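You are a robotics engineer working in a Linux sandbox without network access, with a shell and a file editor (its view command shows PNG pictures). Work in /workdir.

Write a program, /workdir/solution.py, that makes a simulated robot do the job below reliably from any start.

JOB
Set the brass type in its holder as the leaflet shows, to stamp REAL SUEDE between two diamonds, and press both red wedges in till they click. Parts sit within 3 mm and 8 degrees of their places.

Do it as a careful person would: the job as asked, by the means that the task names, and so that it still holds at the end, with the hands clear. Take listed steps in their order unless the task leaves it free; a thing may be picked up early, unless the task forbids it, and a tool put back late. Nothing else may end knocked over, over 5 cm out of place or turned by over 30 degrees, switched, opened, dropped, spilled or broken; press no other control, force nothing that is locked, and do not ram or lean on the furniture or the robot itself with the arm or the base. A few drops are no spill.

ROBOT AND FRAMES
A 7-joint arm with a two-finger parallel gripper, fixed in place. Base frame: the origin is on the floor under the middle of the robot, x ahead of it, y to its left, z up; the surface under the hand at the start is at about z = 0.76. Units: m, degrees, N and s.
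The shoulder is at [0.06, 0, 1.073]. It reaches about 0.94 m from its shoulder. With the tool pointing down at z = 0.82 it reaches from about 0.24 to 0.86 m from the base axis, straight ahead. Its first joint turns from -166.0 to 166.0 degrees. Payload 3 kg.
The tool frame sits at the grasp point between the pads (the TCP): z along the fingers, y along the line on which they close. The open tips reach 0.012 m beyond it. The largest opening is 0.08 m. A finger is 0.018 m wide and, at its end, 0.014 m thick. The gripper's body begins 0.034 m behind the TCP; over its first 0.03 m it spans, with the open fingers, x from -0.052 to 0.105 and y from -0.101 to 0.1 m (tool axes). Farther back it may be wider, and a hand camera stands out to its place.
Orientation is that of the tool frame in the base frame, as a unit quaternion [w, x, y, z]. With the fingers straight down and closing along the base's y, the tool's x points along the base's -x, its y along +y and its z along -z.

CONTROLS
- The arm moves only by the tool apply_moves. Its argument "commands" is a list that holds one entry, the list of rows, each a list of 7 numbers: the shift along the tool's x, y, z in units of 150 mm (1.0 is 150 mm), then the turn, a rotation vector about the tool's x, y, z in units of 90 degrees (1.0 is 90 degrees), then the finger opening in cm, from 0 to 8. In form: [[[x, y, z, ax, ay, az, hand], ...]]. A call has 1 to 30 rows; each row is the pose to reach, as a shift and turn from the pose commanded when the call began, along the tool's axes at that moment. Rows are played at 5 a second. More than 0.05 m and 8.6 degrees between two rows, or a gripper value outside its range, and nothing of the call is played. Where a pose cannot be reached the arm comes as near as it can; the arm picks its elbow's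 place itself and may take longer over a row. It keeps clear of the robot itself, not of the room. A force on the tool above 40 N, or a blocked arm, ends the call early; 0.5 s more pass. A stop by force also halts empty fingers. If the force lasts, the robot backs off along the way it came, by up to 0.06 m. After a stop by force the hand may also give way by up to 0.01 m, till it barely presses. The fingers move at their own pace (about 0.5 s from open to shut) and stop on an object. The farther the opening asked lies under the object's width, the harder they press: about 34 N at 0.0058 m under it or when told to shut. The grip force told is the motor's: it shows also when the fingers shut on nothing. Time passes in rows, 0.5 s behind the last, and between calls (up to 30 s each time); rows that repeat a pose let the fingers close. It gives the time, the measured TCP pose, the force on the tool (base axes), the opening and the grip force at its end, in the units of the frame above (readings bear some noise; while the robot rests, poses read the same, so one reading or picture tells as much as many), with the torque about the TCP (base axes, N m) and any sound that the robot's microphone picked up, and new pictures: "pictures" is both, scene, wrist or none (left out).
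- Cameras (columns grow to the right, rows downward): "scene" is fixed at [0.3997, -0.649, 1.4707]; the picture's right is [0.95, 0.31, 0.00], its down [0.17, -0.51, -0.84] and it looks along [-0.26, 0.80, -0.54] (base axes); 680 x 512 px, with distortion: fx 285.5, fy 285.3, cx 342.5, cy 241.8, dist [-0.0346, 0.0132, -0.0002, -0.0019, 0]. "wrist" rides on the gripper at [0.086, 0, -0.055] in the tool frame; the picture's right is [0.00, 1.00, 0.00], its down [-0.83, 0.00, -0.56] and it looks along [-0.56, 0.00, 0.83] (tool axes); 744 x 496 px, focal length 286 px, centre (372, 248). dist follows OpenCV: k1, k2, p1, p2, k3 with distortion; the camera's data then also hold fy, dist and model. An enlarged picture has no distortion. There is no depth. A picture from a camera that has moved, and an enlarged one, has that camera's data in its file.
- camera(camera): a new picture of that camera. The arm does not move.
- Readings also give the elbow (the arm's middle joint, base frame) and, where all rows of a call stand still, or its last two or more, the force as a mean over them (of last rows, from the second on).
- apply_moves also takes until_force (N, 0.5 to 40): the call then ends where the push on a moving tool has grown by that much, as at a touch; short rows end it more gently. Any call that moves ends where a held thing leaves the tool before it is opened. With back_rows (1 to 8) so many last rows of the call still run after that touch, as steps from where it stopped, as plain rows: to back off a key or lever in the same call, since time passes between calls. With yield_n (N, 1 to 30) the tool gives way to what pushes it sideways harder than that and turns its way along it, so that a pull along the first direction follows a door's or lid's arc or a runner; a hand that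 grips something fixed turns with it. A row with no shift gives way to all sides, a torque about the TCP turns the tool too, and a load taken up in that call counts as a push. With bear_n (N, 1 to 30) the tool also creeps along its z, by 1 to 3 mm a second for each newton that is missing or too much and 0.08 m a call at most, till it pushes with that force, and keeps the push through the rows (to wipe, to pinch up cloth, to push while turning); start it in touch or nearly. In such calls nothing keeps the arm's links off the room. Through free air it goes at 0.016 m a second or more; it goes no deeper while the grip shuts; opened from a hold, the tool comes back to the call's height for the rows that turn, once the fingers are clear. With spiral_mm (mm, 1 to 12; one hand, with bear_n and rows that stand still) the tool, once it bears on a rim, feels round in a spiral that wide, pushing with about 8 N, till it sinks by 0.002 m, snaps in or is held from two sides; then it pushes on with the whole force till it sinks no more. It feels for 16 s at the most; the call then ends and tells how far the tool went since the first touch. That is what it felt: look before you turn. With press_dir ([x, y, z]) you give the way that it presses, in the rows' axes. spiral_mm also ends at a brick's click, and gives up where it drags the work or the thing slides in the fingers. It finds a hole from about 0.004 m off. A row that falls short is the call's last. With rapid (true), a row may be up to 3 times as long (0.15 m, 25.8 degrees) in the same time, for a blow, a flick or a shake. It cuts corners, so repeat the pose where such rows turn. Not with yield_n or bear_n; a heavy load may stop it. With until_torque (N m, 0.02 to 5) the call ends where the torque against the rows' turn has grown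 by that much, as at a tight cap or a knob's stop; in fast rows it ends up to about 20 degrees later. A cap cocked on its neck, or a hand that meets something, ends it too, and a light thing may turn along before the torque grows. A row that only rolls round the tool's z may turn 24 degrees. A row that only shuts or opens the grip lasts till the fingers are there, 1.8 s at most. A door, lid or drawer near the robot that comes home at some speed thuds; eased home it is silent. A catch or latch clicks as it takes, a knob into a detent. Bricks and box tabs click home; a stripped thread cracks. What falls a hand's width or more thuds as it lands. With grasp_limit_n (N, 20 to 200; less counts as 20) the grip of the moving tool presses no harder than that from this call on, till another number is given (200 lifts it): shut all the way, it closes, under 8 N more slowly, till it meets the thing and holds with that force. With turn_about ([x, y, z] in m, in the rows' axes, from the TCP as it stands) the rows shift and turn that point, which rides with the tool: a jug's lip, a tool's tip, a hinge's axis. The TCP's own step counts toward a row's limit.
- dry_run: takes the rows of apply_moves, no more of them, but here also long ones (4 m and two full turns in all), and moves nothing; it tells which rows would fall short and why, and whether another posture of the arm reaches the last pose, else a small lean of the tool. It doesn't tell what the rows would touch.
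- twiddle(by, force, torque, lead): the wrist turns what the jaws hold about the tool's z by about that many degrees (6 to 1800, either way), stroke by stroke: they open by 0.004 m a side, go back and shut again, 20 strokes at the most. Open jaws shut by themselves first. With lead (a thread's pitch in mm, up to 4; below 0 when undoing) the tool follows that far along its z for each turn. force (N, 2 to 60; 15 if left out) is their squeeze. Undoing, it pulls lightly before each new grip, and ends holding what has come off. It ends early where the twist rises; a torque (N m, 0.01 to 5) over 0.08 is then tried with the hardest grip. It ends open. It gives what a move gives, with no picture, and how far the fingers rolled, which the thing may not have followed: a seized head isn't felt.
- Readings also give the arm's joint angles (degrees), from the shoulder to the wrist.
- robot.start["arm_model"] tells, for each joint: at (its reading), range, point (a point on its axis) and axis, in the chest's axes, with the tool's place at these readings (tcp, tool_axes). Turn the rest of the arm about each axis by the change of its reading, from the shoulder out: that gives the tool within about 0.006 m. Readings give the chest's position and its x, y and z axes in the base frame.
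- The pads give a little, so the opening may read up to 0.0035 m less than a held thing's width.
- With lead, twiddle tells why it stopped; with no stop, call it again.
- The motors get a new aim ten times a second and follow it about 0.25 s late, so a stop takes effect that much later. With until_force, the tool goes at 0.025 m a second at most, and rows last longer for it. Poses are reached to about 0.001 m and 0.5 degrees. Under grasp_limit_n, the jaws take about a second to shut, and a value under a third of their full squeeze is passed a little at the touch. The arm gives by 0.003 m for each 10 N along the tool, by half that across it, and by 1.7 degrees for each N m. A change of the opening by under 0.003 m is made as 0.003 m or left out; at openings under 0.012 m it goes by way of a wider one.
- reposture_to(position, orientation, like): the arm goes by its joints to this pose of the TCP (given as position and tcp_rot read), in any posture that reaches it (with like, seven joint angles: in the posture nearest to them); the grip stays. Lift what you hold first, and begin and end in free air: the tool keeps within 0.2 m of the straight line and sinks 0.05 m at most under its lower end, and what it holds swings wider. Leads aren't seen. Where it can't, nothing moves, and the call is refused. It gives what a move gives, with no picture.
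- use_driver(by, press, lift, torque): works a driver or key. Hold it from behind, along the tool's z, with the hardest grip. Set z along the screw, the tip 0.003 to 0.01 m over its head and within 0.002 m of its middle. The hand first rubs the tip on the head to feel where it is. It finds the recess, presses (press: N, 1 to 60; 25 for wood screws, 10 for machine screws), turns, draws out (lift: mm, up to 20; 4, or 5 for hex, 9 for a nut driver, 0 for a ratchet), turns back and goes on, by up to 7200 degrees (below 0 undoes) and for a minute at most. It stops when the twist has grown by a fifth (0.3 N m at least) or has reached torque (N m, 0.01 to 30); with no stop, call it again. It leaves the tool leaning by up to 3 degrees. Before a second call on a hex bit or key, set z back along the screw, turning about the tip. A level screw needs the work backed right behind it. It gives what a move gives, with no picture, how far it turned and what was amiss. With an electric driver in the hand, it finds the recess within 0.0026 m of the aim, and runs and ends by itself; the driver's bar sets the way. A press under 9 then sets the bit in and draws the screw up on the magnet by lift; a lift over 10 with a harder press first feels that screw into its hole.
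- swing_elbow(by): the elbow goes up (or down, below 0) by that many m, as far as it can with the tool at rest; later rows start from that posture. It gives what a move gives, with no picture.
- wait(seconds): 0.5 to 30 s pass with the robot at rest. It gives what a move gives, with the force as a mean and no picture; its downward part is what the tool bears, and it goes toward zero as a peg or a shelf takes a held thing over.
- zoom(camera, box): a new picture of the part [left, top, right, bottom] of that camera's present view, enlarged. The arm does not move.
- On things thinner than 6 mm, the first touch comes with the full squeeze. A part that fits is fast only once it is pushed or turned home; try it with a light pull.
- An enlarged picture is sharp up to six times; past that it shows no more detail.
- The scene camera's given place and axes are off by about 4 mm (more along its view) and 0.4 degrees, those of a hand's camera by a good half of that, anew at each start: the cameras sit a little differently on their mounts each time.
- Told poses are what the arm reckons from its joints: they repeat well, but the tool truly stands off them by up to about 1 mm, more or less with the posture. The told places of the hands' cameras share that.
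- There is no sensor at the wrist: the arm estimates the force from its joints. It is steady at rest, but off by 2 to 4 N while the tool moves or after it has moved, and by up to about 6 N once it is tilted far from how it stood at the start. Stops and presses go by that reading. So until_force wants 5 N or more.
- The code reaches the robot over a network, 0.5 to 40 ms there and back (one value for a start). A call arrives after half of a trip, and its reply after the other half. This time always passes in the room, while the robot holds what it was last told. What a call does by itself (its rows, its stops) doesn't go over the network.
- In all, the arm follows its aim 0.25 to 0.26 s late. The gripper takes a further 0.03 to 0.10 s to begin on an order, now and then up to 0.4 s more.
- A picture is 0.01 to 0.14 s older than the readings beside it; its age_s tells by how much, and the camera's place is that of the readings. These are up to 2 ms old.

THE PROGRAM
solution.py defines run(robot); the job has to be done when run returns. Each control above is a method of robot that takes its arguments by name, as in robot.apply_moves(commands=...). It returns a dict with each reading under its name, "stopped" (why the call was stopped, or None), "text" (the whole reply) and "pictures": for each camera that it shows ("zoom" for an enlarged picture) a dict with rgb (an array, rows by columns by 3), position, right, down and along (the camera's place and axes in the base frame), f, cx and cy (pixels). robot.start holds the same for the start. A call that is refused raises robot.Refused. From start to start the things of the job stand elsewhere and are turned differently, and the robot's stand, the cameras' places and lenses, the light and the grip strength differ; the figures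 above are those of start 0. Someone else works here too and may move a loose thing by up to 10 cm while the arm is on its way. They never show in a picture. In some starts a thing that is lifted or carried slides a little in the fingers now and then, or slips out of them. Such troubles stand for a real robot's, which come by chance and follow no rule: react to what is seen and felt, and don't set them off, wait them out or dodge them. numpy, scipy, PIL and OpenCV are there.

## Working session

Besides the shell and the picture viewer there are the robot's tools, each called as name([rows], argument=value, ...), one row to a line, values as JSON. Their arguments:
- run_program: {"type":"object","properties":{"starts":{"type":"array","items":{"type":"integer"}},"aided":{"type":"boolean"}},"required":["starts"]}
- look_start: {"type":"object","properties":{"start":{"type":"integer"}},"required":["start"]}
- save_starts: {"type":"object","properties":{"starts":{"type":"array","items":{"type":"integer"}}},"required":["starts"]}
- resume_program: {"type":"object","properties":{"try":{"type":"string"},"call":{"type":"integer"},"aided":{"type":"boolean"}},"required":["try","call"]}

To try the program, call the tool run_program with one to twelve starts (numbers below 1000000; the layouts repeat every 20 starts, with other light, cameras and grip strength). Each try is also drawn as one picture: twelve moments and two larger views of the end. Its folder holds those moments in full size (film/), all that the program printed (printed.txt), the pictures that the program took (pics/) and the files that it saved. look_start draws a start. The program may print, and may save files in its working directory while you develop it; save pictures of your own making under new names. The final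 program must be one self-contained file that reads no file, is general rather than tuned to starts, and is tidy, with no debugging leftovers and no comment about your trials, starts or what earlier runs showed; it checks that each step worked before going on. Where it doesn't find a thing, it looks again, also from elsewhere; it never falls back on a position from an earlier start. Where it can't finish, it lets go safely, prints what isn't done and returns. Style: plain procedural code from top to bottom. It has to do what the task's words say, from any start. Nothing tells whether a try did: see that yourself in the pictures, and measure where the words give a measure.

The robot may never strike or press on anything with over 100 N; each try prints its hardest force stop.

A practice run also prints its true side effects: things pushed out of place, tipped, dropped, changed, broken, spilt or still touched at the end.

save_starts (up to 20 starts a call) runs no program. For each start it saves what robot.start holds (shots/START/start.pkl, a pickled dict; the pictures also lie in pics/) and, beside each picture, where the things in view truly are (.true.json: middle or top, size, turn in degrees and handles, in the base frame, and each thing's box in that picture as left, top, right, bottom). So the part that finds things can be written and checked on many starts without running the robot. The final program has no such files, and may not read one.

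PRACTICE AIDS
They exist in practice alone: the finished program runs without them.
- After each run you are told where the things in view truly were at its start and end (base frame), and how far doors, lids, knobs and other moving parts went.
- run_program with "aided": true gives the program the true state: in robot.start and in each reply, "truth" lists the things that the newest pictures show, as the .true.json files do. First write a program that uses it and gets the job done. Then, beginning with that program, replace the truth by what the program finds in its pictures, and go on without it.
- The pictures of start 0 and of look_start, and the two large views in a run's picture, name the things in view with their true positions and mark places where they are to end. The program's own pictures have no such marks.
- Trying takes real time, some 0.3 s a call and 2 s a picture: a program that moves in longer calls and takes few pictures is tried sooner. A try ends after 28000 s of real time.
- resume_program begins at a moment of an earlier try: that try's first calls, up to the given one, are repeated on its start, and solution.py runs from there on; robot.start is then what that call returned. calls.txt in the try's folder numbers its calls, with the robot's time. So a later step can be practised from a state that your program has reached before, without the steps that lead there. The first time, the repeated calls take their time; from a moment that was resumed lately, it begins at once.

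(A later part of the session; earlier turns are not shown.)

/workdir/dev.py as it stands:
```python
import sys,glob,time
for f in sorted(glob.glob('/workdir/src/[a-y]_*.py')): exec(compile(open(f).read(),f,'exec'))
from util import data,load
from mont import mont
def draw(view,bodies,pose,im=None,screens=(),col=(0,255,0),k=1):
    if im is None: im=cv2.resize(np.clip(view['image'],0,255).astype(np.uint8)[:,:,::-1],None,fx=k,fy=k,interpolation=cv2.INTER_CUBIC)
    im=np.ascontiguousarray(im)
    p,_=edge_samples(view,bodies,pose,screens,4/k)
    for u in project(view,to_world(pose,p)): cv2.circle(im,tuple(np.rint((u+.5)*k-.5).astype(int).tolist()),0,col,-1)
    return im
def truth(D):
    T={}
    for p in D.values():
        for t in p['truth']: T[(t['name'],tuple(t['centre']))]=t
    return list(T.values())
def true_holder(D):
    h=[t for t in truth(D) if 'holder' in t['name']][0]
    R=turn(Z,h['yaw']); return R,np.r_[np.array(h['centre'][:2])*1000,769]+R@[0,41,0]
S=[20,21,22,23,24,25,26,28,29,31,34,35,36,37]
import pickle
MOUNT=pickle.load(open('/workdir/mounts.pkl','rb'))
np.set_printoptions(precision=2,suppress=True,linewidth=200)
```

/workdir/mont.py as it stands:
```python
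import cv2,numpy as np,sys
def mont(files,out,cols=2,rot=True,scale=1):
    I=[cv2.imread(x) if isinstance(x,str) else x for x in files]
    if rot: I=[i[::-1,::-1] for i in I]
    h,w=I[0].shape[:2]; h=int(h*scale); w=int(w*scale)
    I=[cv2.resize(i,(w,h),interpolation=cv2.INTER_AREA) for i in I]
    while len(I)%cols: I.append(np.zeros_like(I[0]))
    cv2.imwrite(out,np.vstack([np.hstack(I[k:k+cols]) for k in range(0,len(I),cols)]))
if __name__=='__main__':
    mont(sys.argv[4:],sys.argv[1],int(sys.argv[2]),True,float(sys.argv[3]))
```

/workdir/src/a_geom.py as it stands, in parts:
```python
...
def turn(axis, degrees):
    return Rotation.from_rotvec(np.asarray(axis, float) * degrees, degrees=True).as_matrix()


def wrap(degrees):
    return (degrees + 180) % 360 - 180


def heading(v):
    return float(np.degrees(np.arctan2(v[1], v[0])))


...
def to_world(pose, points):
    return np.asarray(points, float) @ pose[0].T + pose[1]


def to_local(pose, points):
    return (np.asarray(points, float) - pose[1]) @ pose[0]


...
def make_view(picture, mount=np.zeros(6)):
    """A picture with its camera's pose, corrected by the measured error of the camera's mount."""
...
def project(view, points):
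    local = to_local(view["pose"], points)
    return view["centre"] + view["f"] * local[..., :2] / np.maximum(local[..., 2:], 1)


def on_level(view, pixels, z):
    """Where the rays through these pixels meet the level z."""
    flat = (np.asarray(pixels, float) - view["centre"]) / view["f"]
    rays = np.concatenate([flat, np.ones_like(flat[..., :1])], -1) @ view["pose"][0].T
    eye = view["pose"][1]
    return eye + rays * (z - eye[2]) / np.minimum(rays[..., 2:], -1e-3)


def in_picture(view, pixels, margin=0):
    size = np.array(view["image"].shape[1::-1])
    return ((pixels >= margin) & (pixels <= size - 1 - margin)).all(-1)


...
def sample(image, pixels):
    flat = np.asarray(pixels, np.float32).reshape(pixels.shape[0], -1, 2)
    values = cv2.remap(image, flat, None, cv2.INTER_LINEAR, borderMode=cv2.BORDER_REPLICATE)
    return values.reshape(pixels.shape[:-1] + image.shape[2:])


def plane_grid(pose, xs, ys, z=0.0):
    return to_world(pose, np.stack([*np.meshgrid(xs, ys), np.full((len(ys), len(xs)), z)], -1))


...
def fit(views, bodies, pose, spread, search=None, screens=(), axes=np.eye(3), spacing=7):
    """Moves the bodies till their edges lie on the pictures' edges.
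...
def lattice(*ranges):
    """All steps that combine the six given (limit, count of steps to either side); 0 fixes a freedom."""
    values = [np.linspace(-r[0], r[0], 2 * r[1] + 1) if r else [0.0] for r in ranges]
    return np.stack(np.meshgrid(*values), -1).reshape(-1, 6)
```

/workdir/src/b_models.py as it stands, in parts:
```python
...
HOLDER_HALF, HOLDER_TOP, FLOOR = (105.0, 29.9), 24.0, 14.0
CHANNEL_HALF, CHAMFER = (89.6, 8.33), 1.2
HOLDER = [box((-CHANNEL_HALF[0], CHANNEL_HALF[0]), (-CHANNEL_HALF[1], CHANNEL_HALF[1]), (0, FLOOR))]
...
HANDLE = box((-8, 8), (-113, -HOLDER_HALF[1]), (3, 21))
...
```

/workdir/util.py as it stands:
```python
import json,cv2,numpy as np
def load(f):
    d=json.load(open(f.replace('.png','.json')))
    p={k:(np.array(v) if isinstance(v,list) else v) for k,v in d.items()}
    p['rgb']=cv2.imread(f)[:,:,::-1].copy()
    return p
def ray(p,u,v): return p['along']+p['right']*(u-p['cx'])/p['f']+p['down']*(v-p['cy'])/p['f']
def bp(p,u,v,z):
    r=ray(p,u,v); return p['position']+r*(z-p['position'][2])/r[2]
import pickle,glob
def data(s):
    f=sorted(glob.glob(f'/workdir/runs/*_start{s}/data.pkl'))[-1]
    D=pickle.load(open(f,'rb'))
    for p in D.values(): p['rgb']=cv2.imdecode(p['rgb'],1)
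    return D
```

```bash
cd /workdir && cat runs/009_start2/solution.py | sed -n '/^import pickle/,$p' | head -120; cat tab.py; cat t3.py
```

```text
import pickle
np.set_printoptions(precision=2,suppress=True,linewidth=200)
def run(robot):
    job={'robot':robot,'yaw':0.0,'opening':80,'mount':np.zeros(6),'lens':make_view(robot.start['pictures']['wrist'])}
    note_reading(job,robot.start)
    T=robot.start['truth']
    H=(turn(Z,-45),np.array([404,516.5,769.])+turn(Z,-45)@[0,41,0])
    go(job,job['tool'][1]+[0,0,50]); go(job,to_world(H,[-30,-60,90]),135)
    V={}
    fm=[]
    for w in(80,24):
        set_fingers(job,w,5)
        W=pad_outline(job['width']); v=look(job,to_world(job['tool'],W['corners']),10)
        Tl=tool_in(v); p,sh,m=fit([v],[W],Tl,(4,4,4,.01,.01,.01),lattice((8,12),(8,12),(8,12),0,0,0),axes=Tl[0],spacing=4)
        print('pads',to_local(Tl,p[1]),sh); fm.append((Tl,m[0]))
    hm=[]
    for yaw,off in((135,-20),(45,20),(-35,-20)):
        go(job,to_world(H,[0,0,120])+off*turn(Z,yaw)[:,0],yaw,opening=80)
        v=look(job,to_world(H,np.vstack([b['corners'] for b in HOLDER])),8)
        p,sh,m=fit([v],HOLDER,H,(5,5,5,.5,.5,1),lattice((7,10),(7,10),(8,8),0,0,0),screens=screens_in(job,v)); print(sh); hm+=m
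    def res(x):
        Hh=nudged(H,np.r_[x[6:9],0,0,x[9]]); out=[]
        for pose,(v,P,uv,n,w) in fm+[(Hh,m) for m in hm]:
            vv=dict(v,pose=nudged(v['told'],x[:6],v['told'][0]))
            out.append(((project(vv,to_world(pose,P))-uv)*n).sum(1)*np.sqrt(w)/pixels_per_mm(v,pose[1])*(1 if pose is Hh else 3))
        return np.concatenate(out)
    x=least_squares(res,np.zeros(10)).x; print(x); job['mount']=x[:6]; H=nudged(H,np.r_[x[6:9],0,0,x[9]])
    def rep(n): 
        r=job['reading']; print(n,to_local(H,job['tool'][1]),'w',round(job['width'],2),'F',r['contact_force'],r['grip_force'],r['stopped'],[l for l in r['text'].split('\n') if 'sound' in l or 'click' in l or 'heard' in l])
    def keep(n,v,p):
        V[n]=(dict(v,image=v['image'].astype(np.uint8)),p,job['width'])
    def thing(name,k=0):
        t=[t for t in T if name in t['name']][k]; return turn(Z,t['yaw']),np.array(t['centre'])*1000
    xs=81.4
    for name,k,kind,slot in(('wedge',0,'wedge',81.4),('diamond',0,'type',67.1),('letter r',0,'type',54.9)):
        P=thing(name,k); hh=SIZES[kind][2]; P[1][2]=H[1][2]+hh/2
        yaw=135
        go(job,np.r_[job['tool'][1][:2],H[1][2]+75]); go(job,np.r_[P[1][:2],H[1][2]+65],yaw,opening=26)
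        v=look(job,to_world(P,SHAPES[kind]['corners']),8)
        P,sh,_=fit([v],[SHAPES[kind]],P,(2,2,.01,.01,.01,3),lattice((2,6),(2,6),0,0,0,0),screens=screens_in(job,v)); print(name,to_local(H,P[1]),sh); keep(name+'pre',v,P)
        off=-3.5 if kind=='type' else -1.5
        g=P[1]+H[0][:,0]*off; g[2]=H[1][2]+TIP+11.5
        go(job,g,pace=10); print('err',job['tool'][1]-g)
        set_fingers(job,0,8,grasp_limit_n=20); rep('grip')
        inh=compose(inverse(job['tool']),P)
        go(job,g+[0,0,45],pace=10)
        tgt=to_world(H,[slot+off-(1 if kind=='type' else 0.2),0,TIP+11.5+40]); go(job,tgt,pace=20); rep('hover')
        for it in range(3):
            v=look(job,to_world(compose(job['tool'],inh),SHAPES[kind]['corners']),14); Tl=tool_in(v); sc=screens_in(job,v)
            p,sh,_=fit([v],[SHAPES[kind]],compose(Tl,inh),(2,.5,2,1,3,1),lattice((2,6),(1,3),(2,6),0,0,0),screens=sc,axes=Tl[0]); inh=compose(inverse(Tl),p); keep(name+'hand%d'%it,v,p)
            h,sh2,_=fit([v],HOLDER,H,(.3,1,.5,.1,.1,.3),lattice(0,(1.5,8),(1,4),0,0,0),screens=sc+[placed(SHAPES[kind],p)],axes=H[0])
            rel=compose(inverse(h),p); print(' in hand',inh[1],round(sh,2),'holder',to_local(H,h[1]),round(sh2,2),'rel',rel[1],Rotation.from_matrix(rel[0]).as_rotvec(degrees=True),'cam-tool',to_local(H,Tl[1]))
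            d=np.array([slot-(1 if kind=='type' else 0.2),0,rel[1][2]])-rel[1]
            if it==1: d[2]=HOLDER_TOP+2+hh/2-rel[1][2]
            if it==2: d[2]=0
            go(job,job['tool'][1]+H[0]@d,135,0,pace=5); rep('  moved %s'%d)
        base=job['tool'][1].copy()
        for dz in(3,6,8,9,10,11,12,13,14,15,16,17,18):
            go(job,base-[0,0,dz] if dz==3 else job['tool'][1]-[0,0,dz-last],135,0,pace=3); last=dz; rep('  down %d'%dz)
            if job['reading']['contact_force'][2]>(25 if kind=='wedge' else 5): break
        v=look(job,to_world(compose(job['tool'],inh),SHAPES[kind]['corners']),14); keep(name+'in',v,compose(tool_in(v),inh))
        set_fingers(job,22,4); rep('open')
        go(job,job['tool'][1]+[0,0,40],pace=10)
        v=look(job,to_world(H,[[slot,0,30]]),25); keep(name+'after',v,(H[0],to_world(H,[slot,0,FLOOR+hh/2])))
    pickle.dump((V,H),open('v.pkl','wb'))
import json,pickle,numpy as np
for s in range(20):
    d=pickle.load(open(f'shots/{s}/start.pkl','rb'))
    T={}
    for c in('scene','wrist'):
        for t in json.load(open(f'shots/{s}/pics/000_{c}.true.json'))['things']:
            T[(t['name'],tuple(t['centre']))]=t
    R=np.array([[1,-1],[1,1]])/2**.5
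    # locate the board from the unmoved pieces
    nom={'letter s type':(198,6),'letter u type':(-198,6),'letter r type':(198,-59),'letter d type':(155,-60),'letter a type':(-284,6),'letter l type':(-155,72)}
    cs=[np.array(t['centre'][:2])-R.T@np.array(nom[t['name']])/1000 for t in T.values() if t['name'] in nom and t['yaw']==-45]
    c=np.median(cs,0) if cs else None
    for t in T.values():
        if 'holder' in t['name']: c=np.array(t['centre'][:2])
    o=[]
    for t in T.values():
        p=R@(np.array(t['centre'][:2])-c)*1000
        y=(t['yaw']+45+180)%360-180
        if y==0 and not t['tilt']: continue
        o.append(f"{t['name'].replace('letter ','').replace(' type','').replace('red locking ','').replace('blank ','')}({p[0]:.0f},{p[1]:.0f},y{y:.0f}"+(f",T{t['tilt']} h{1000*(t['foot_top_z'][1]-t['foot_top_z'][0]):.0f}" if t['tilt'] else '')+")")
    print(s,c.round(3),' '.join(o))
from t1 import *
np.set_printoptions(precision=2,suppress=True,linewidth=200)
HB=holder(8.33,89.6,1.2,1.2,105,29.88,24,14)
def toolpose(p):
    q=p['tool'][1]; return Rotation.from_quat([*q[1:],q[0]]).as_matrix(),np.array(p['tool'][0])*1000
def wire(segs):
    c=np.array(segs,float).reshape(-1,3)
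    return {'corners':c,'planes':np.array([[0,0,0,1.]]),'edges':np.array([(i,i+1,0,0) for i in range(0,len(c),2)])}
def segs(h,d):
    xf,yo,zt,xb,yi,ztip=d
    out=[]
    for s in(-1,1):
        out+=[((xf,s*(h+yo),zt+1),(xf,s*(h+yo),ztip-2)),((7.5,s*(h+1.5),ztip),(7.5,s*(h+9),ztip)),((xb,s*(h+1),zt),(xb,s*(h+7.5),zt)),((xf,s*(h+2),zt),(xf,s*(h+8),zt)),((xb+1,s*(h+yi),zt),(xf-1,s*(h+yi),zt))]
    return out
Ds={s:data(s) for s in S}
rel=[compose(inverse(toolpose(p)),make_view(p)['told']) for D in Ds.values() for n,p in D.items() if n[:3] in('cal','fin')]
print(np.mean([r[1] for r in rel],0),np.std([r[1] for r in rel],0),Rotation.from_matrix([r[0] for r in rel]).mean().as_matrix().round(4).tolist())
CAM=(Rotation.from_matrix([r[0] for r in rel]).mean().as_matrix(),np.mean([r[1] for r in rel],0))
def calib2(D):
    H=true_holder(D); M=[]
    for n in ('cal0','cal1','cal2','cal3','surv1'):
        M+=fit([make_view(D[n])],HB,H,(5,5,3,.5,.5,1),lattice((6,10),(6,10),(4,4),0,0,0))[2]
    def res(x):
        Hh=nudged(H,np.r_[x[6:8],0,0,0,x[8]]); out=[]
        for v,P,uv,n,w in M:
            vv=dict(v,pose=nudged(v['told'],x[:6],v['told'][0]))
            out.append(((project(vv,to_world(Hh,P))-uv)*n).sum(1)*np.sqrt(w)/pixels_per_mm(v,H[1]))
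        return np.concatenate(out)
    r=least_squares(res,np.zeros(9)); return r.x
X0={s:calib2(D) for s,D in Ds.items()}
d=np.array([8.8,9.8,-5,-8.8,8.5,11.5])
for it in range(4):
    F=[]
    for s,D in Ds.items():
        for n in('fing2','fing8'):
            v=make_view(D[n],X0[s][:6]); T=compose(v['told'],inverse(CAM)); h=D[n]['tool'][2]*500
            W=wire(segs(h,d)); p,sh,m=fit([v],[W],T,(2,2,2,.01,.01,.01),lattice((2,8),(2,8),(2,8),0,0,0),axes=T[0],spacing=4)
            Q=m[0][1]; sg=np.array(segs(h,d)); 
            tt=((Q[:,None]-sg[:,0])*(sg[:,1]-sg[:,0])).sum(-1)/((sg[:,1]-sg[:,0])**2).sum(-1)
            k=np.linalg.norm(Q[:,None]-sg[:,0]-tt[...,None]*(sg[:,1]-sg[:,0]),axis=-1).argmin(1)
            F.append((s,n,v,T,h,p,sh,m[0],k,tt[np.arange(len(Q)),k]))
    def res(x):
        out=[]
        for i,(s,n,v,T,h,p,sh,m,k,t) in enumerate(F):
            sg=np.array(segs(h,x[:6])); Q=sg[k,0]+t[:,None]*(sg[k,1]-sg[k,0])+x[6+3*(i//2):9+3*(i//2)]
            out.append(((project(v,to_world(T,Q))-m[2])*m[3]).sum(1)*np.sqrt(m[4]))
        return np.concatenate(out+[x[6:].reshape(-1,3).mean(0)*100])
    r=least_squares(res,np.r_[d,np.zeros(3*len(S))],loss='soft_l1'); d=r.x[:6]; print(d,np.sqrt((r.fun**2).mean()),np.mean([f[6] for f in F]))
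for s,o in zip(S,r.x[6:].reshape(-1,3)): print(s,X0[s],o,[round(f[6],2) for f in F if f[0]==s])
mont([draw(f[2],[wire(segs(f[4],d))],f[5]) for f in F[8:10]],'/tmp/a.png',2)
```

View /workdir/start0/pics/000_scene.png

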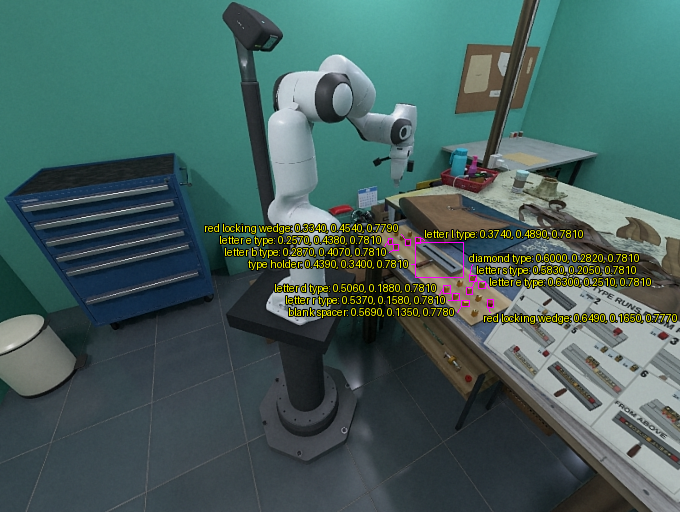

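```bash
cd /workdir && python3 -c "
from dev import *
I=[]
for s in (20,21,24,25,31,36):
    D=data(s); I.append(D['look']['rgb'][:,:,::-1].copy())
mont(I,'/tmp/a.png',3,False,0.8)
D=data(25)
print({k:(np.round(v['tool'][0],3),v['f']) for k,v in D.items()})
mont([D[k]['rgb'][:,:,::-1].copy() for k in ('surv0','surv1','surv2','wide2')],'/tmp/b.png',2,False,1)
"; python3 tab.py; python3 -c "
import pickle
for s in range(20):
    d=pickle.load(open(f'/workdir/shots/{s}/start.pkl','rb')); print(s,d['position'],d['tcp_rot'],d['chest_position'] if 'chest_position' in d else list(d.keys()))
" | cut -c1-220
```

```text
{'look': (array([0.15, 0.35, 1.2 ]), 286.3), 'wide0': (array([0.24, 0.54, 1.1 ]), 286.3), 'surv0': (array([0.24, 0.54, 1.1 ]), 572.7), 'wideb0': (array([0.29, 0.48, 1.1 ]), 286.3), 'wide1': (array([0.4 , 0.37, 1.1 ]), 286.3), 'surv1': (array([0.4 , 0.37, 1.1 ]), 572.7), 'wide2': (array([0.56, 0.21, 1.1 ]), 286.3), 'surv2': (array([0.56, 0.21, 1.1 ]), 572.7), 'wideb2': (array([0.61, 0.16, 1.1 ]), 286.3), 'leaf': (array([0.61, 0.16, 1.1 ]), 358.7), 'cal0': (array([0.45, 0.42, 0.89]), 572.7), 'cal1': (array([0.42, 0.42, 0.89]), 417.7), 'cal2': (array([0.45, 0.39, 0.89]), 417.7), 'cal3': (array([0.42, 0.39, 0.89]), 572.7), 'fing8': (array([0.33, 0.39, 0.82]), 572.7), 'fing2': (array([0.33, 0.39, 0.82]), 1145.4)}
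0 [0.439 0.34 ] diamond(-208,59,y-58) l(-151,59,y99) spacer(237,-53,y-22) wedge(272,25,y131,T90 h16)
1 [0.439 0.482] e(-209,-41,y-144) l(-164,54,y-67) spacer(151,34,y81) e(-228,-11,y-88) d(162,-50,y-168) wedge(-161,-7,y45,T90 h16) wedge(291,-6,y33,T90 h16)
2 [0.404 0.516] a(-291,-14,y-123) spacer(291,108,y31) u(-188,-5,y63) d(151,-72,y-170) e(185,57,y92)
3 [0.262 0.446] diamond(-187,71,y-40) e(-190,-42,y101) a(-270,20,y-10) spacer(202,-116,y-179,T90 h16)
4 [0.404 0.517] diamond(-203,62,y-129) r(197,-45,y-17) a(-280,20,y-123) l(-137,61,y-102) spacer(321,72,y1,T90 h12) e(186,72,y112)
5 [0.404 0.376] r(209,-62,y98) a(-334,3,y-2,T90 h12) spacer(271,101,y34) d(162,-49,y-169) e(205,54,y-172)
6 [0.333 0.517] r(188,-72,y153) spacer(-4,126,y-153,T90 h12) diamond(160,89,y91)
7 [0.368 0.411] a(-289,14,y-112) l(-169,86,y-45) spacer(129,-105,y-96) wedge(299,5,y124,T90 h16)
8 [0.368 0.411] diamond(-194,83,y134) r(214,-47,y-17) spacer(-21,129,y-10,T90 h12) d(175,-52,y107) wedge(269,16,y-13,T90 h16)
9 [0.368 0.552] diamond(-205,85,y50) a(-337,25,y85,T90 h16) l(-147,76,y120) spacer(52,-121,y158,T90 h16)
10 [0.475 0.517] spacer(238,-48,y16) s(190,25,y83) wedge(269,18,y25,T90 h16)
11 [0.333 0.517] e(-188,-49,y-8) spacer(161,128,y85,T90 h12) e(194,54,y-53) wedge(301,22,y28,T90 h16)
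12 [0.368 0.34 ] a(-305,1,y-33) spacer(210,42,y71) e(-226,16,y132)
13 [0.333 0.446] spacer(284,70,y-5) d(160,-44,y-153)
14 [0.333 0.446] diamond(-211,54,y136) spacer(307,122,y-140)
15 [0.298 0.482] diamond(-190,55,y171) r(198,-45,y144) a(-292,21,y4) spacer(276,-118,y-58,T90 h12) e(-247,18,y122) d(142,-60,y-87)
16 [0.369 0.34 ] e(-215,-43,y-61) spacer(263,108,y-63) diamond(159,86,y128) wedge(271,24,y-167,T90 h16)
17 [0.368 0.411] r(210,-45,y88) e(-189,-45,y90) spacer(15,-93,y52) s(203,23,y175) u(-181,21,y165) d(158,-41,y-125) e(203,84,y35) wedge(-138,16,y-162,T90 h16)
18 [0.51  0.482] diamond(-205,56,y149) spacer(181,-94,y-114) wedge(275,5,y98,T90 h16)
19 [0.404 0.446] a(-276,-2,y22) l(-166,83,y37) spacer(149,105,y-116)
0 [0.2609, 0.4775, 1.0541] [0.0, 0.0, 1.0, 0.0] ['stopped', 'text', 'time', 'position', 'tcp_rot', 'contact_force', 'moment', 'width', 'grip_force', 'joint angles', 'elbow', 'chest position', 'chest axes', 'pictures', 'a
1 [0.4216, 0.1635, 1.0281] [0.0, -0.001, 1.0, 0.0] ['stopped', 'text', 'time', 'position', 'tcp_rot', 'contact_force', 'moment', 'width', 'grip_force', 'joint angles', 'elbow', 'chest position', 'chest axes', 'pictures',
2 [0.4067, 0.1288, 1.0885] [0.0, 0.001, 1.0, 0.0] ['stopped', 'text', 'time', 'position', 'tcp_rot', 'contact_force', 'moment', 'width', 'grip_force', 'joint angles', 'elbow', 'chest position', 'chest axes', 'pictures', 
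3 [0.0121, 0.5482, 1.0735] [0.001, -0.001, 1.0, 0.001] ['stopped', 'text', 'time', 'position', 'tcp_rot', 'contact_force', 'moment', 'width', 'grip_force', 'joint angles', 'elbow', 'chest position', 'chest axes', 'pictur
4 [0.4715, 0.1142, 1.0269] [0.0, 0.0, 1.0, 0.0] ['stopped', 'text', 'time', 'position', 'tcp_rot', 'contact_force', 'moment', 'width', 'grip_force', 'joint angles', 'elbow', 'chest position', 'chest axes', 'pictures', 'a
5 [0.4693, 0.2844, 1.0221] [0.0, -0.001, 1.0, 0.0] ['stopped', 'text', 'time', 'position', 'tcp_rot', 'contact_force', 'moment', 'width', 'grip_force', 'joint angles', 'elbow', 'chest position', 'chest axes', 'pictures',
6 [0.2067, 0.3441, 1.0696] [0.0, 0.0, 1.0, 0.0] ['stopped', 'text', 'time', 'position', 'tcp_rot', 'contact_force', 'moment', 'width', 'grip_force', 'joint angles', 'elbow', 'chest position', 'chest axes', 'pictures', 'a
7 [-0.0031, 0.3954, 1.0278] [0.0, 0.0, 1.0, 0.0] ['stopped', 'text', 'time', 'position', 'tcp_rot', 'contact_force', 'moment', 'width', 'grip_force', 'joint angles', 'elbow', 'chest position', 'chest axes', 'pictures', '
8 [0.3819, 0.2991, 1.0124] [0.0, 0.0, 1.0, 0.0] ['stopped', 'text', 'time', 'position', 'tcp_rot', 'contact_force', 'moment', 'width', 'grip_force', 'joint angles', 'elbow', 'chest position', 'chest axes', 'pictures', 'a
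9 [-0.0057, 0.397, 1.0568] [0.0, 0.0, 1.0, -0.001] ['stopped', 'text', 'time', 'position', 'tcp_rot', 'contact_force', 'moment', 'width', 'grip_force', 'joint angles', 'elbow', 'chest position', 'chest axes', 'pictures',
10 [0.4305, 0.3305, 1.1106] [0.0, 0.0, 1.0, 0.0] ['stopped', 'text', 'time', 'position', 'tcp_rot', 'contact_force', 'moment', 'width', 'grip_force', 'joint angles', 'elbow', 'chest position', 'chest axes', 'pictures', '
11 [0.1985, 0.34, 1.0562] [0.0, 0.0, 1.0, 0.0] ['stopped', 'text', 'time', 'position', 'tcp_rot', 'contact_force', 'moment', 'width', 'grip_force', 'joint angles', 'elbow', 'chest position', 'chest axes', 'pictures', 'ar
12 [0.1988, 0.3756, 1.121] [0.0, -0.001, 1.0, 0.0] ['stopped', 'text', 'time', 'position', 'tcp_rot', 'contact_force', 'moment', 'width', 'grip_force', 'joint angles', 'elbow', 'chest position', 'chest axes', 'pictures',
13 [0.4801, 0.2707, 1.036] [0.0, -0.001, 1.0, 0.0] ['stopped', 'text', 'time', 'position', 'tcp_rot', 'contact_force', 'moment', 'width', 'grip_force', 'joint angles', 'elbow', 'chest position', 'chest axes', 'pictures',
14 [0.4194, 0.2453, 1.0525] [0.0, -0.002, 1.0, 0.001] ['stopped', 'text', 'time', 'position', 'tcp_rot', 'contact_force', 'moment', 'width', 'grip_force', 'joint angles', 'elbow', 'chest position', 'chest axes', 'picture
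15 [0.3847, 0.142, 1.0555] [0.0, 0.0, 1.0, 0.0] ['stopped', 'text', 'time', 'position', 'tcp_rot', 'contact_force', 'moment', 'width', 'grip_force', 'joint angles', 'elbow', 'chest position', 'chest axes', 'pictures', 'a
16 [0.5409, 0.0403, 1.0429] [0.0, 0.0, 1.0, 0.0] ['stopped', 'text', 'time', 'position', 'tcp_rot', 'contact_force', 'moment', 'width', 'grip_force', 'joint angles', 'elbow', 'chest position', 'chest axes', 'pictures', '
17 [0.2564, 0.4144, 1.0774] [-0.001, 0.001, 1.0, 0.0] ['stopped', 'text', 'time', 'position', 'tcp_rot', 'contact_force', 'moment', 'width', 'grip_force', 'joint angles', 'elbow', 'chest position', 'chest axes', 'picture
18 [0.155, 0.4541, 1.0286] [0.0, 0.0, 1.0, 0.0] ['stopped', 'text', 'time', 'position', 'tcp_rot', 'contact_force', 'moment', 'width', 'grip_force', 'joint angles', 'elbow', 'chest position', 'chest axes', 'pictures', 'a
19 [0.3817, 0.2414, 1.1017] [0.001, -0.001, 1.0, 0.001] ['stopped', 'text', 'time', 'position', 'tcp_rot', 'contact_force', 'moment', 'width', 'grip_force', 'joint angles', 'elbow', 'chest position', 'chest axes', 'pictu
```

View /tmp/a.png

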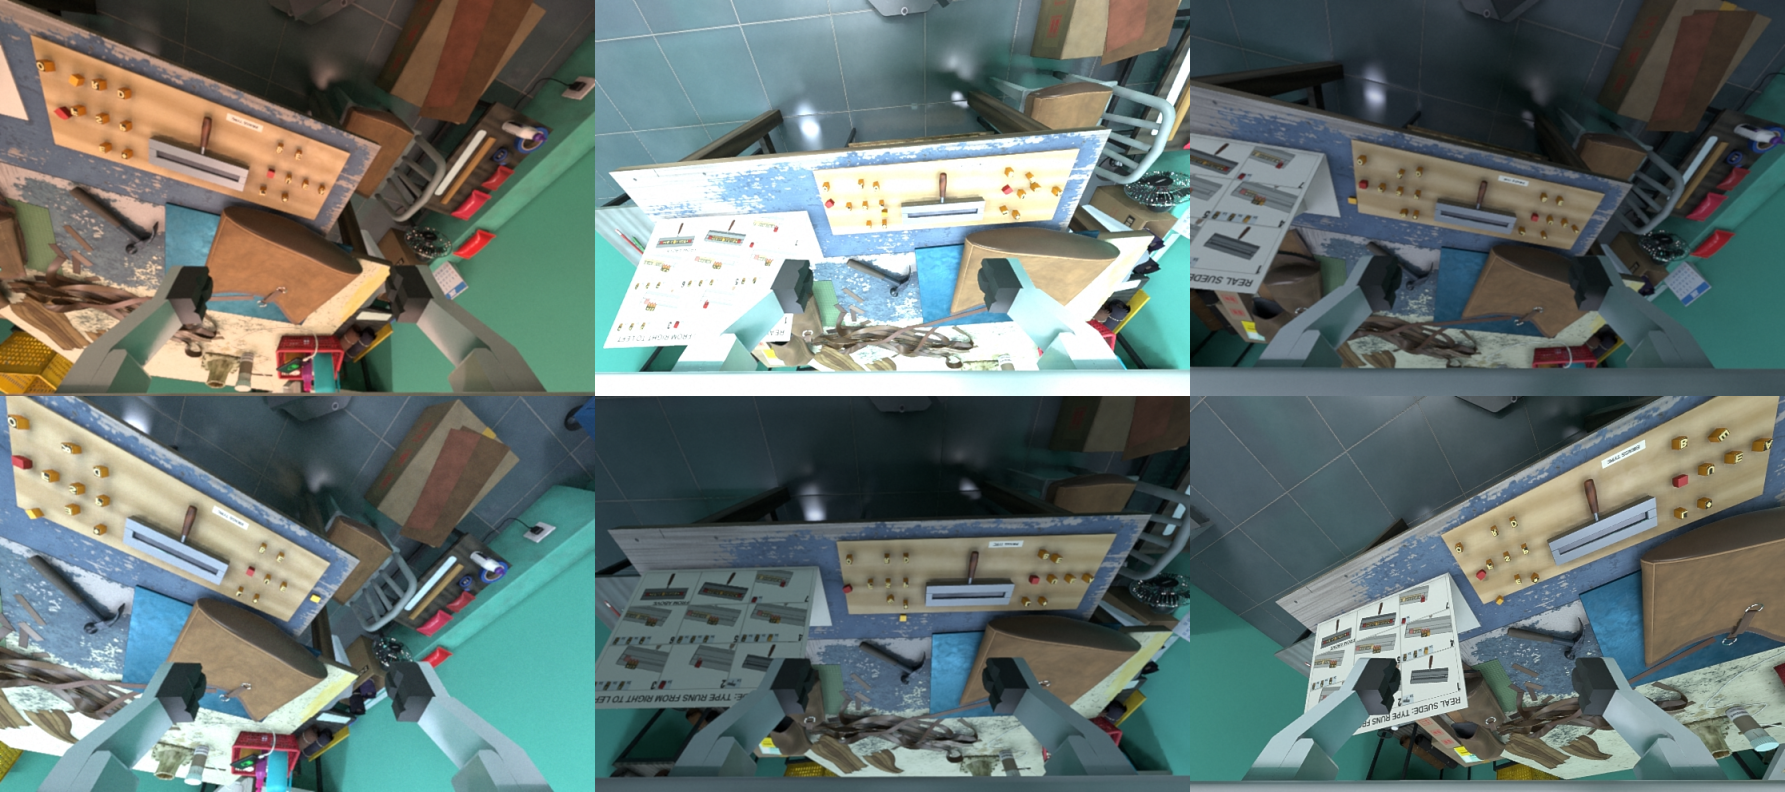

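View /tmp/b.png

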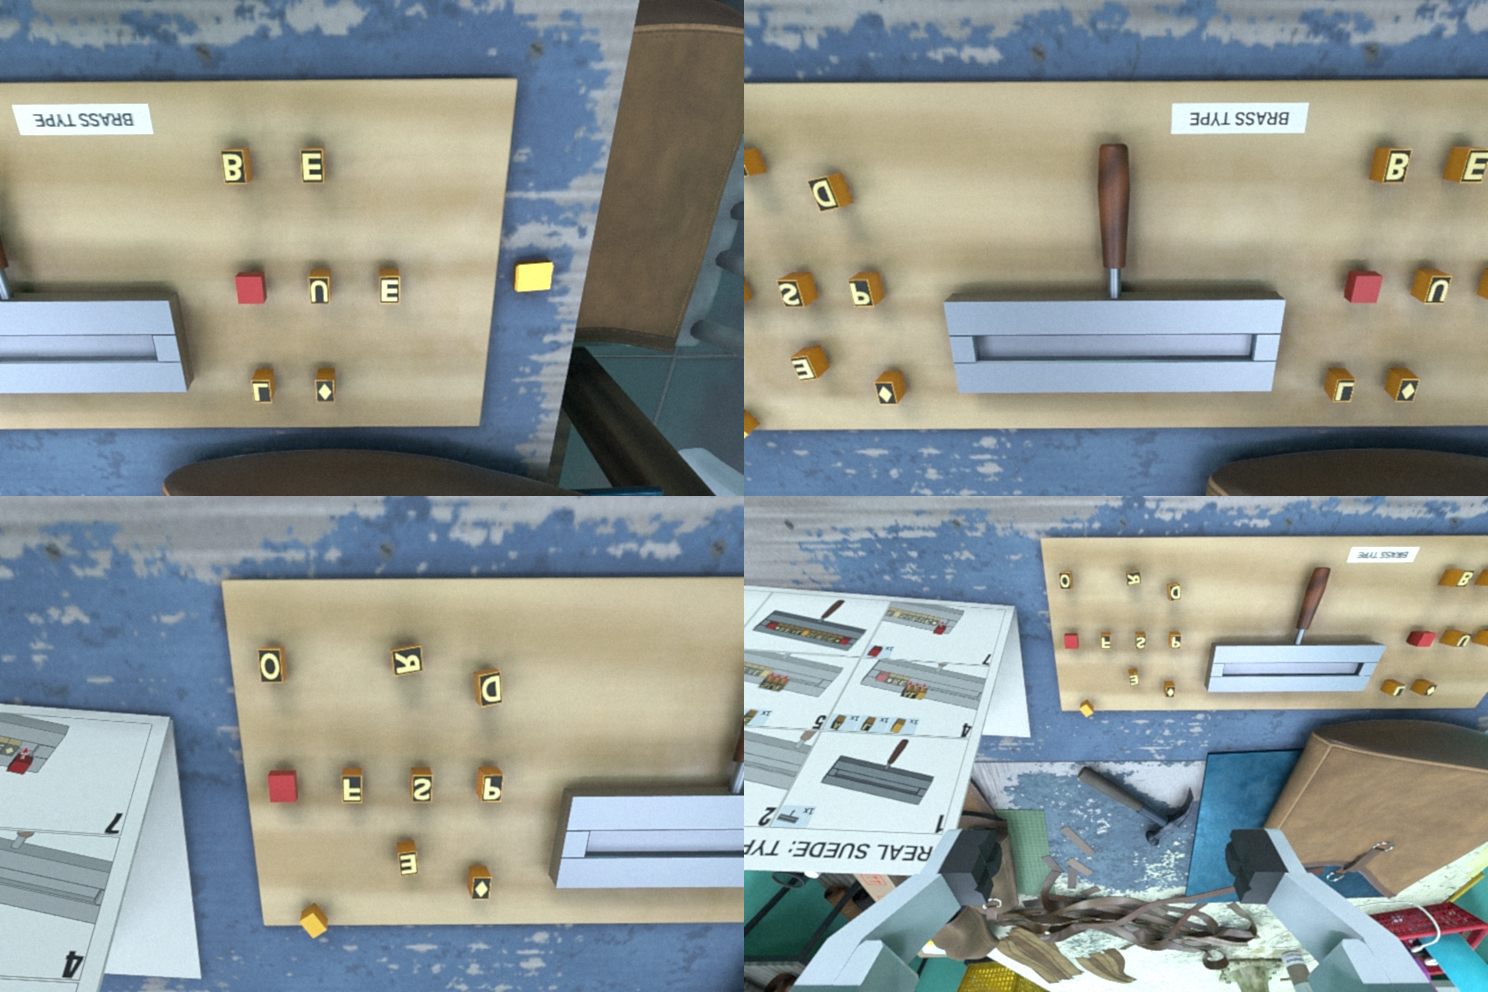

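```bash
cd /workdir && cat > t9.py <<'EOF'
from dev import *
SURFACE=760.0
def holder_guesses(view, level):
    """Where a wide picture looks most like the grey holder with its dark handle on pale wood."""
    xs, ys = np.meshgrid(np.arange(-132, 133, 3.0), np.arange(-126, 55, 3.0))
    pattern = np.full(xs.shape + (3,), (200, 180, 135), np.float32)
    pattern[(np.abs(xs) < HOLDER_HALF[0]) & (np.abs(ys) < HOLDER_HALF[1])] = 165, 175, 200
    pattern[(np.abs(xs) < 8) & (ys > -113) & (ys < -45)] = 100, 70, 60
    pattern = tints(cv2.GaussianBlur(pattern, (0, 0), 1))
    image, span = tints(view["image"]), np.arange(-540, 541, 3.0)
    middle = on_level(view, view["centre"] * [1, 0.7], level)
    guesses = []
    for yaw in range(0, 360, 4):
        frame = turn(Z, yaw), middle
        pixels = project(view, plane_grid(frame, span, span, HOLDER_TOP - 6))
        scores = cv2.matchTemplate(sample(image, pixels), pattern, cv2.TM_CCOEFF_NORMED)
        scores *= in_picture(view, pixels)[42:, 44:][:scores.shape[0], :scores.shape[1]]
        row, column = np.unravel_index(scores.argmax(), scores.shape)
        guesses.append((scores.max(), (frame[0], to_world(frame, [span[column] - xs[0, 0], span[row] - ys[0, 0], 0]))))
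    return sorted(guesses, key=lambda guess: -guess[0])
def tints(image):
    red, green, blue = np.moveaxis(np.log(image + 10), -1, 0)
    return np.dstack([green - blue, 0.35 * green]).astype(np.float32)
if __name__=='__main__':
  for s in S:
    D=data(s); m,H=MOUNT[s]
    for n in('look','wide0'):
        v=make_view(D[n]); t=time.time(); G=holder_guesses(v,769)
        out=[]
        for sc,p in G:
            e=np.linalg.norm(p[1]-H[1]); a=wrap(heading(p[0][:,0])+45)
            out.append((sc,e,a))
        out=np.array(out); bad=out[(out[:,1]>40)|(abs(out[:,2])>30)]
        flip=out[abs(out[:,2])>150]
        p,sh,_=fit([v],HOLDER,G[0][1],(5,5,.01,.01,.01,3),lattice((6,3),(6,3),0,0,0,(3,3)),axes=G[0][1][0],spacing=3)
        print(s,n,out[0],'bad',bad[0],round(time.time()-t,1),to_local(H,p[1]),round(heading(p[0][:,0]),1),round(sh,2))
EOF
python3 t9.py
```

```text
20 look [0.76 2.87 1.  ] bad [  0.57 569.72 -31.  ] 1.3 [0.69 0.75 0.  ] -45.0 0.78
20 wide0 [ 0.8   2.42 -3.  ] bad [  0.61 601.56 -39.  ] 1.3 [0.32 0.33 0.  ] -44.9 0.67
21 look [  0.52 223.38 -95.  ] bad [  0.52 223.38 -95.  ] 1.3 [-37.67 224.32   0.  ] -142.7 0.19
21 wide0 [  0.61 603.98 -39.  ] bad [  0.61 603.98 -39.  ] 1.3 [-329.74  501.27   -0.  ] -88.6 0.27
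22 look [0.67 3.21 1.  ] bad [  0.51 351.69  81.  ] 1.3 [ 3.09 -1.08 -0.  ] -44.9 0.85
22 wide0 [ 0.81  4.67 -3.  ] bad [  0.61 615.27 -39.  ] 1.3 [2.79 1.38 0.  ] -45.0 0.71
23 look [0.66 3.72 1.  ] bad [  0.57 337.77 -95.  ] 1.4 [-3.42  1.33  0.  ] -45.1 0.74
23 wide0 [ 0.77  6.54 -3.  ] bad [  0.62 612.18 -39.  ] 1.4 [ 2.86 -0.11  0.  ] -45.1 0.66
24 look [0.76 4.96 1.  ] bad [  0.54 203.42 -95.  ] 1.3 [ 1.97 -3.54 -0.  ] -44.9 0.8
24 wide0 [ 0.78  1.8  -3.  ] bad [  0.59 597.11 -35.  ] 1.3 [-1.31 -0.73 -0.  ] -44.9 0.7
25 look [0.76 3.52 1.  ] bad [  0.53 229.74 -91.  ] 1.3 [2.8  0.63 0.  ] -44.8 0.83
25 wide0 [ 0.77  2.92 -3.  ] bad [  0.62 607.84 -35.  ] 1.4 [2.71 0.31 0.  ] -44.5 0.69
26 look [  0.71 912.24  89.  ] bad [  0.71 912.24  89.  ] 1.4 [-493.02 -765.04   -0.  ] 41.9 0.24
26 wide0 [ 0.79  1.82 -3.  ] bad [  0.62 610.7  -39.  ] 1.4 [ 0.78 -0.5   0.  ] -45.0 0.7
28 look [0.71 4.82 1.  ] bad [   0.59  832.57 -179.  ] 1.4 [-2.01  2.59  0.  ] -44.8 0.81
28 wide0 [0.8  5.83 1.  ] bad [  0.61 611.59 -39.  ] 1.4 [-0.31  3.7   0.  ] -44.6 0.74
29 look [0.72 3.6  1.  ] bad [  0.56 342.76 -87.  ] 1.4 [-4.1   2.93  0.  ] -45.5 0.81
29 wide0 [ 0.79  2.26 -3.  ] bad [  0.62 613.5  -39.  ] 1.4 [-0.69 -2.52  0.  ] -45.3 0.64
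31 look [0.72 2.2  1.  ] bad [  0.52 334.52 -87.  ] 1.4 [-1.17 -2.49 -0.  ] -44.5 0.79
31 wide0 [0.73 5.11 1.  ] bad [  0.61 599.85 -35.  ] 1.4 [-2.76  1.25  0.  ] -44.6 0.72
34 look [0.74 0.83 1.  ] bad [  0.56 272.05 -95.  ] 1.3 [-0.84 -0.78  0.  ] -44.8 0.78
34 wide0 [ 0.79  0.4  -3.  ] bad [  0.62 604.75 -39.  ] 1.4 [-0.13 -0.75  0.  ] -45.0 0.68
35 look [0.72 5.06 1.  ] bad [  0.51 314.36  13.  ] 1.4 [ 3.89 -1.83 -0.  ] -44.9 0.74
35 wide0 [ 0.78  5.94 -3.  ] bad [  0.61 600.04 -43.  ] 1.4 [-0.93  1.86 -0.  ] -45.1 0.69
36 look [0.82 2.64 1.  ] bad [  0.59 330.08 -95.  ] 1.4 [ 0.48 -0.81 -0.  ] -44.7 0.83
36 wide0 [0.8  5.35 1.  ] bad [  0.62 329.37 -91.  ] 1.4 [0.99 2.22 0.  ] -44.6 0.78
37 look [0.71 5.16 1.  ] bad [   0.6  845.5 -179. ] 1.5 [3.71 2.48 0.  ] -45.0 0.83
37 wide0 [ 0.78  4.83 -3.  ] bad [  0.61 608.3  -39.  ] 1.5 [ 3.93 -0.49  0.  ] -44.9 0.7
```

```bash
cd /workdir && python3 -c "
from dev import *
I=[]
for s in (21,20,31,26):
    D=data(s); m,H=MOUNT[s]; v=make_view(D['look'],m)
    o=sample(v['image'],project(v,plane_grid(H,np.arange(-400,400,1.),np.arange(150,-200,-1.),18)))
    I.append(o.clip(0,255).astype(np.uint8)[:,:,::-1].copy())
    print(s,o[150-20,400],o[150,400],o[150+80,400],o[150+60,400+60],o[150-80,400])
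mont(I,'/tmp/a.png',2,False,1)
"
```

```text
21 [253.08 254.84 254.93] [182.07 201.4  227.59] [209.49 164.61 142.42] [254.83 250.64 201.03] [165.24 217.27 252.66]
20 [200.32 177.01 169.7 ] [122.68 104.84 103.  ] [161.01  98.04  76.56] [183.47 131.2   85.24] [133.47 131.09 137.55]
31 [136.9  157.03 178.53] [ 91.59 103.68 122.29] [96.75 78.16 72.65] [112.55 109.12  89.2 ] [ 78.8  103.21 133.91]
26 [168.51 196.45 228.21] [56.43 65.47 79.52] [125.81  98.35  94.23] [145.95 139.04 112.83] [ 94.69 122.27 155.93]
```

View /tmp/a.png

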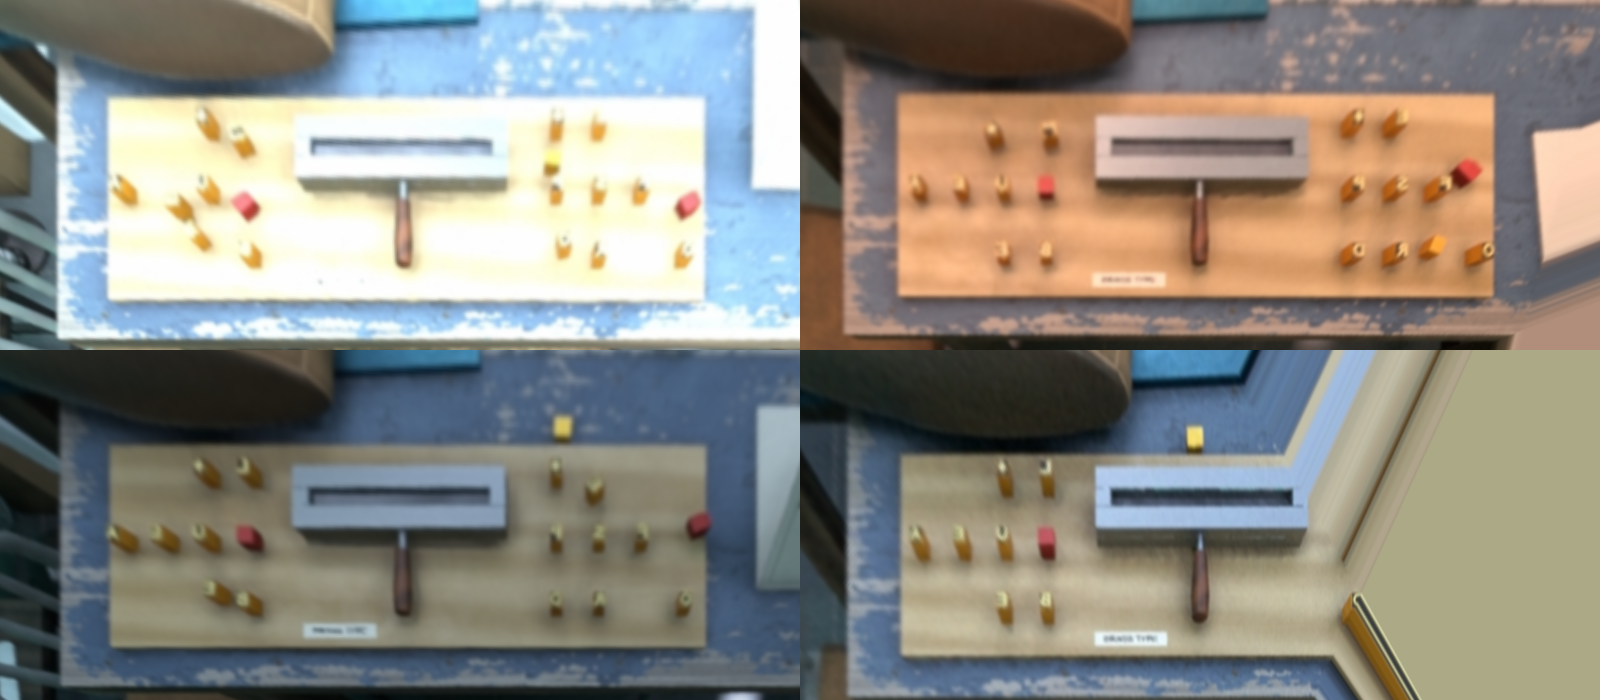

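```bash
cd /workdir && cat > t9.py <<'EOF'
from dev import *
SURFACE=760.0
def tints(image):
    red, green, blue = np.moveaxis(np.log(image + 10), -1, 0)
    return np.dstack([green - blue, W * green]).astype(np.float32)
def holder_guesses(view, level):
    """Where a wide picture looks most like the grey holder with its dark handle on pale wood."""
    xs, ys = np.meshgrid(np.arange(-126, 127, 3.0), np.arange(-126, 46, 3.0))
    pattern = np.full(xs.shape + (3,), (190, 175, 135), np.float32)
    pattern[(np.abs(xs) < HOLDER_HALF[0]) & (np.abs(ys) < HOLDER_HALF[1])] = 175, 190, 210
    pattern[(np.abs(xs) < CHANNEL_HALF[0]) & (np.abs(ys) < CHANNEL_HALF[1])] = 120, 130, 145
    pattern[(np.abs(xs) < 8) & (ys > -113) & (ys < -45)] = 100, 75, 65
    pattern = tints(cv2.GaussianBlur(pattern, (0, 0), 1))
    image, span = tints(view["image"]), np.arange(-540, 541, 3.0)
    middle = on_level(view, view["centre"] * [1, 0.7], level)
    guesses = []
    for yaw in range(0, 360, 4):
        frame = turn(Z, yaw), middle
        grid = plane_grid(frame, span, span, HOLDER_TOP - 4)
        pixels = project(view, grid)
        scores = cv2.matchTemplate(sample(image, pixels), pattern, cv2.TM_CCOEFF_NORMED)
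        usable = ndimage.binary_erosion(in_picture(view, pixels), iterations=12) & (np.hypot(grid[..., 0], grid[..., 1]) < 860)
        scores *= usable[42:, 42:][:scores.shape[0], :scores.shape[1]]
        row, column = np.unravel_index(scores.argmax(), scores.shape)
        guesses.append((scores.max(), (frame[0], to_world(frame, [span[column] - xs[0, 0], span[row] - ys[0, 0], 0]))))
    return sorted(guesses, key=lambda guess: -guess[0])
if __name__=='__main__':
 for W in(.6,):
  for s in S:
    D=data(s); m,H=MOUNT[s]
    for n in('look','wide0'):
        v=make_view(D[n]); t=time.time(); G=holder_guesses(v,769)
        out=[]
        for sc,p in G[:25]:
            p,sh,_=fit([v],HOLDER+[HANDLE],p,(5,5,.01,.01,.01,3),lattice((6,3),(6,3),0,0,0,(3,3)),axes=p[0],spacing=3)
            e=np.linalg.norm(p[1]-H[1]); a=wrap(heading(p[0][:,0])+45)
            out.append((sc,e,a,sh))
        out=np.array(out); b=(out[:,1]>40)|(abs(out[:,2])>30); bad=out[b]; good=out[~b]
        print(s,n,np.flatnonzero(~b)[:1],good[good[:,3].argmax()] if len(good) else None,'bad',bad[bad[:,3].argmax()],round(time.time()-t,1))
EOF
python3 t9.py
```

```text
20 look [0] [ 0.68  0.88 -0.17  0.74] bad [  0.51 257.86 -92.9    0.26] 1.9
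20 wide0 [0] [0.71 0.61 0.14 0.61] bad [  0.55 257.55 -91.98   0.2 ] 1.9
21 look [0] [0.53 1.8  0.25 0.72] bad [   0.42  161.33 -179.73    0.56] 1.9
21 wide0 [15] [0.39 9.49 0.3  0.54] bad [  0.39 145.35 179.98   0.38] 2.0
22 look [0] [0.63 2.89 0.   0.79] bad [   0.41  163.86 -179.79    0.53] 1.9
22 wide0 [0] [0.7  3.55 0.06 0.66] bad [  0.44 167.31 -91.79   0.24] 2.1
23 look [0] [ 0.56  4.08 -0.2   0.69] bad [  0.42 340.44  90.88   0.38] 2.0
23 wide0 [0] [ 0.65  2.69 -0.09  0.62] bad [  0.59 259.   -92.1    0.22] 1.9
24 look [0] [0.71 4.12 0.12 0.78] bad [   0.41  162.94 -179.82    0.57] 1.8
24 wide0 [0] [0.69 0.88 0.22 0.63] bad [  0.47 164.64 -91.75   0.22] 1.9
25 look [0] [0.63 2.5  0.13 0.79] bad [  0.5  234.95 -92.84   0.25] 1.9
25 wide0 [0] [0.66 3.67 0.64 0.64] bad [  0.56 258.09 -91.77   0.22] 1.9
26 look [0] [ 0.62  2.94 -0.26  0.77] bad [   0.49  908.28 -155.63    0.31] 1.9
26 wide0 [0] [0.7  1.95 0.19 0.65] bad [  0.48 207.8  -93.44   0.25] 1.9
28 look [0] [0.56 3.57 0.11 0.78] bad [  0.39 214.25 -93.54   0.24] 1.9
28 wide0 [0] [0.7  3.77 0.42 0.68] bad [  0.49 244.97 -91.62   0.25] 1.9
29 look [0] [ 0.66  5.73 -0.54  0.76] bad [  0.4  352.55  83.07   0.25] 1.8
29 wide0 [0] [ 0.67  2.49 -0.18  0.6 ] bad [  0.43 149.96 -91.37   0.21] 2.1
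31 look [0] [0.62 3.59 0.41 0.76] bad [  0.4   85.02 -95.96   0.28] 1.9
31 wide0 [0] [0.63 2.61 0.49 0.65] bad [  0.43 167.08 -91.41   0.22] 2.1
34 look [0] [0.63 1.15 0.15 0.73] bad [  0.41 212.78 -20.72   0.27] 1.9
34 wide0 [0] [0.67 0.66 0.12 0.62] bad [  0.45 238.43 -93.22   0.23] 2.0
35 look [0] [ 0.63  3.38 -0.    0.72] bad [  0.39 419.48  70.7    0.28] 1.8
35 wide0 [0] [ 0.68  1.89 -0.06  0.63] bad [  0.47 257.32 -92.27   0.26] 2.0
36 look [0] [0.7  0.81 0.18 0.78] bad [  0.43 321.16  20.67   0.24] 1.9
36 wide0 [0] [0.69 2.74 0.55 0.7 ] bad [  0.57 286.72 -91.5    0.22] 1.9
37 look [0] [ 0.58  4.21 -0.08  0.8 ] bad [  0.41 213.07 -93.35   0.28] 1.9
37 wide0 [0] [ 0.65  3.23 -0.06  0.65] bad [  0.57 257.18 -91.98   0.23] 2.0
```

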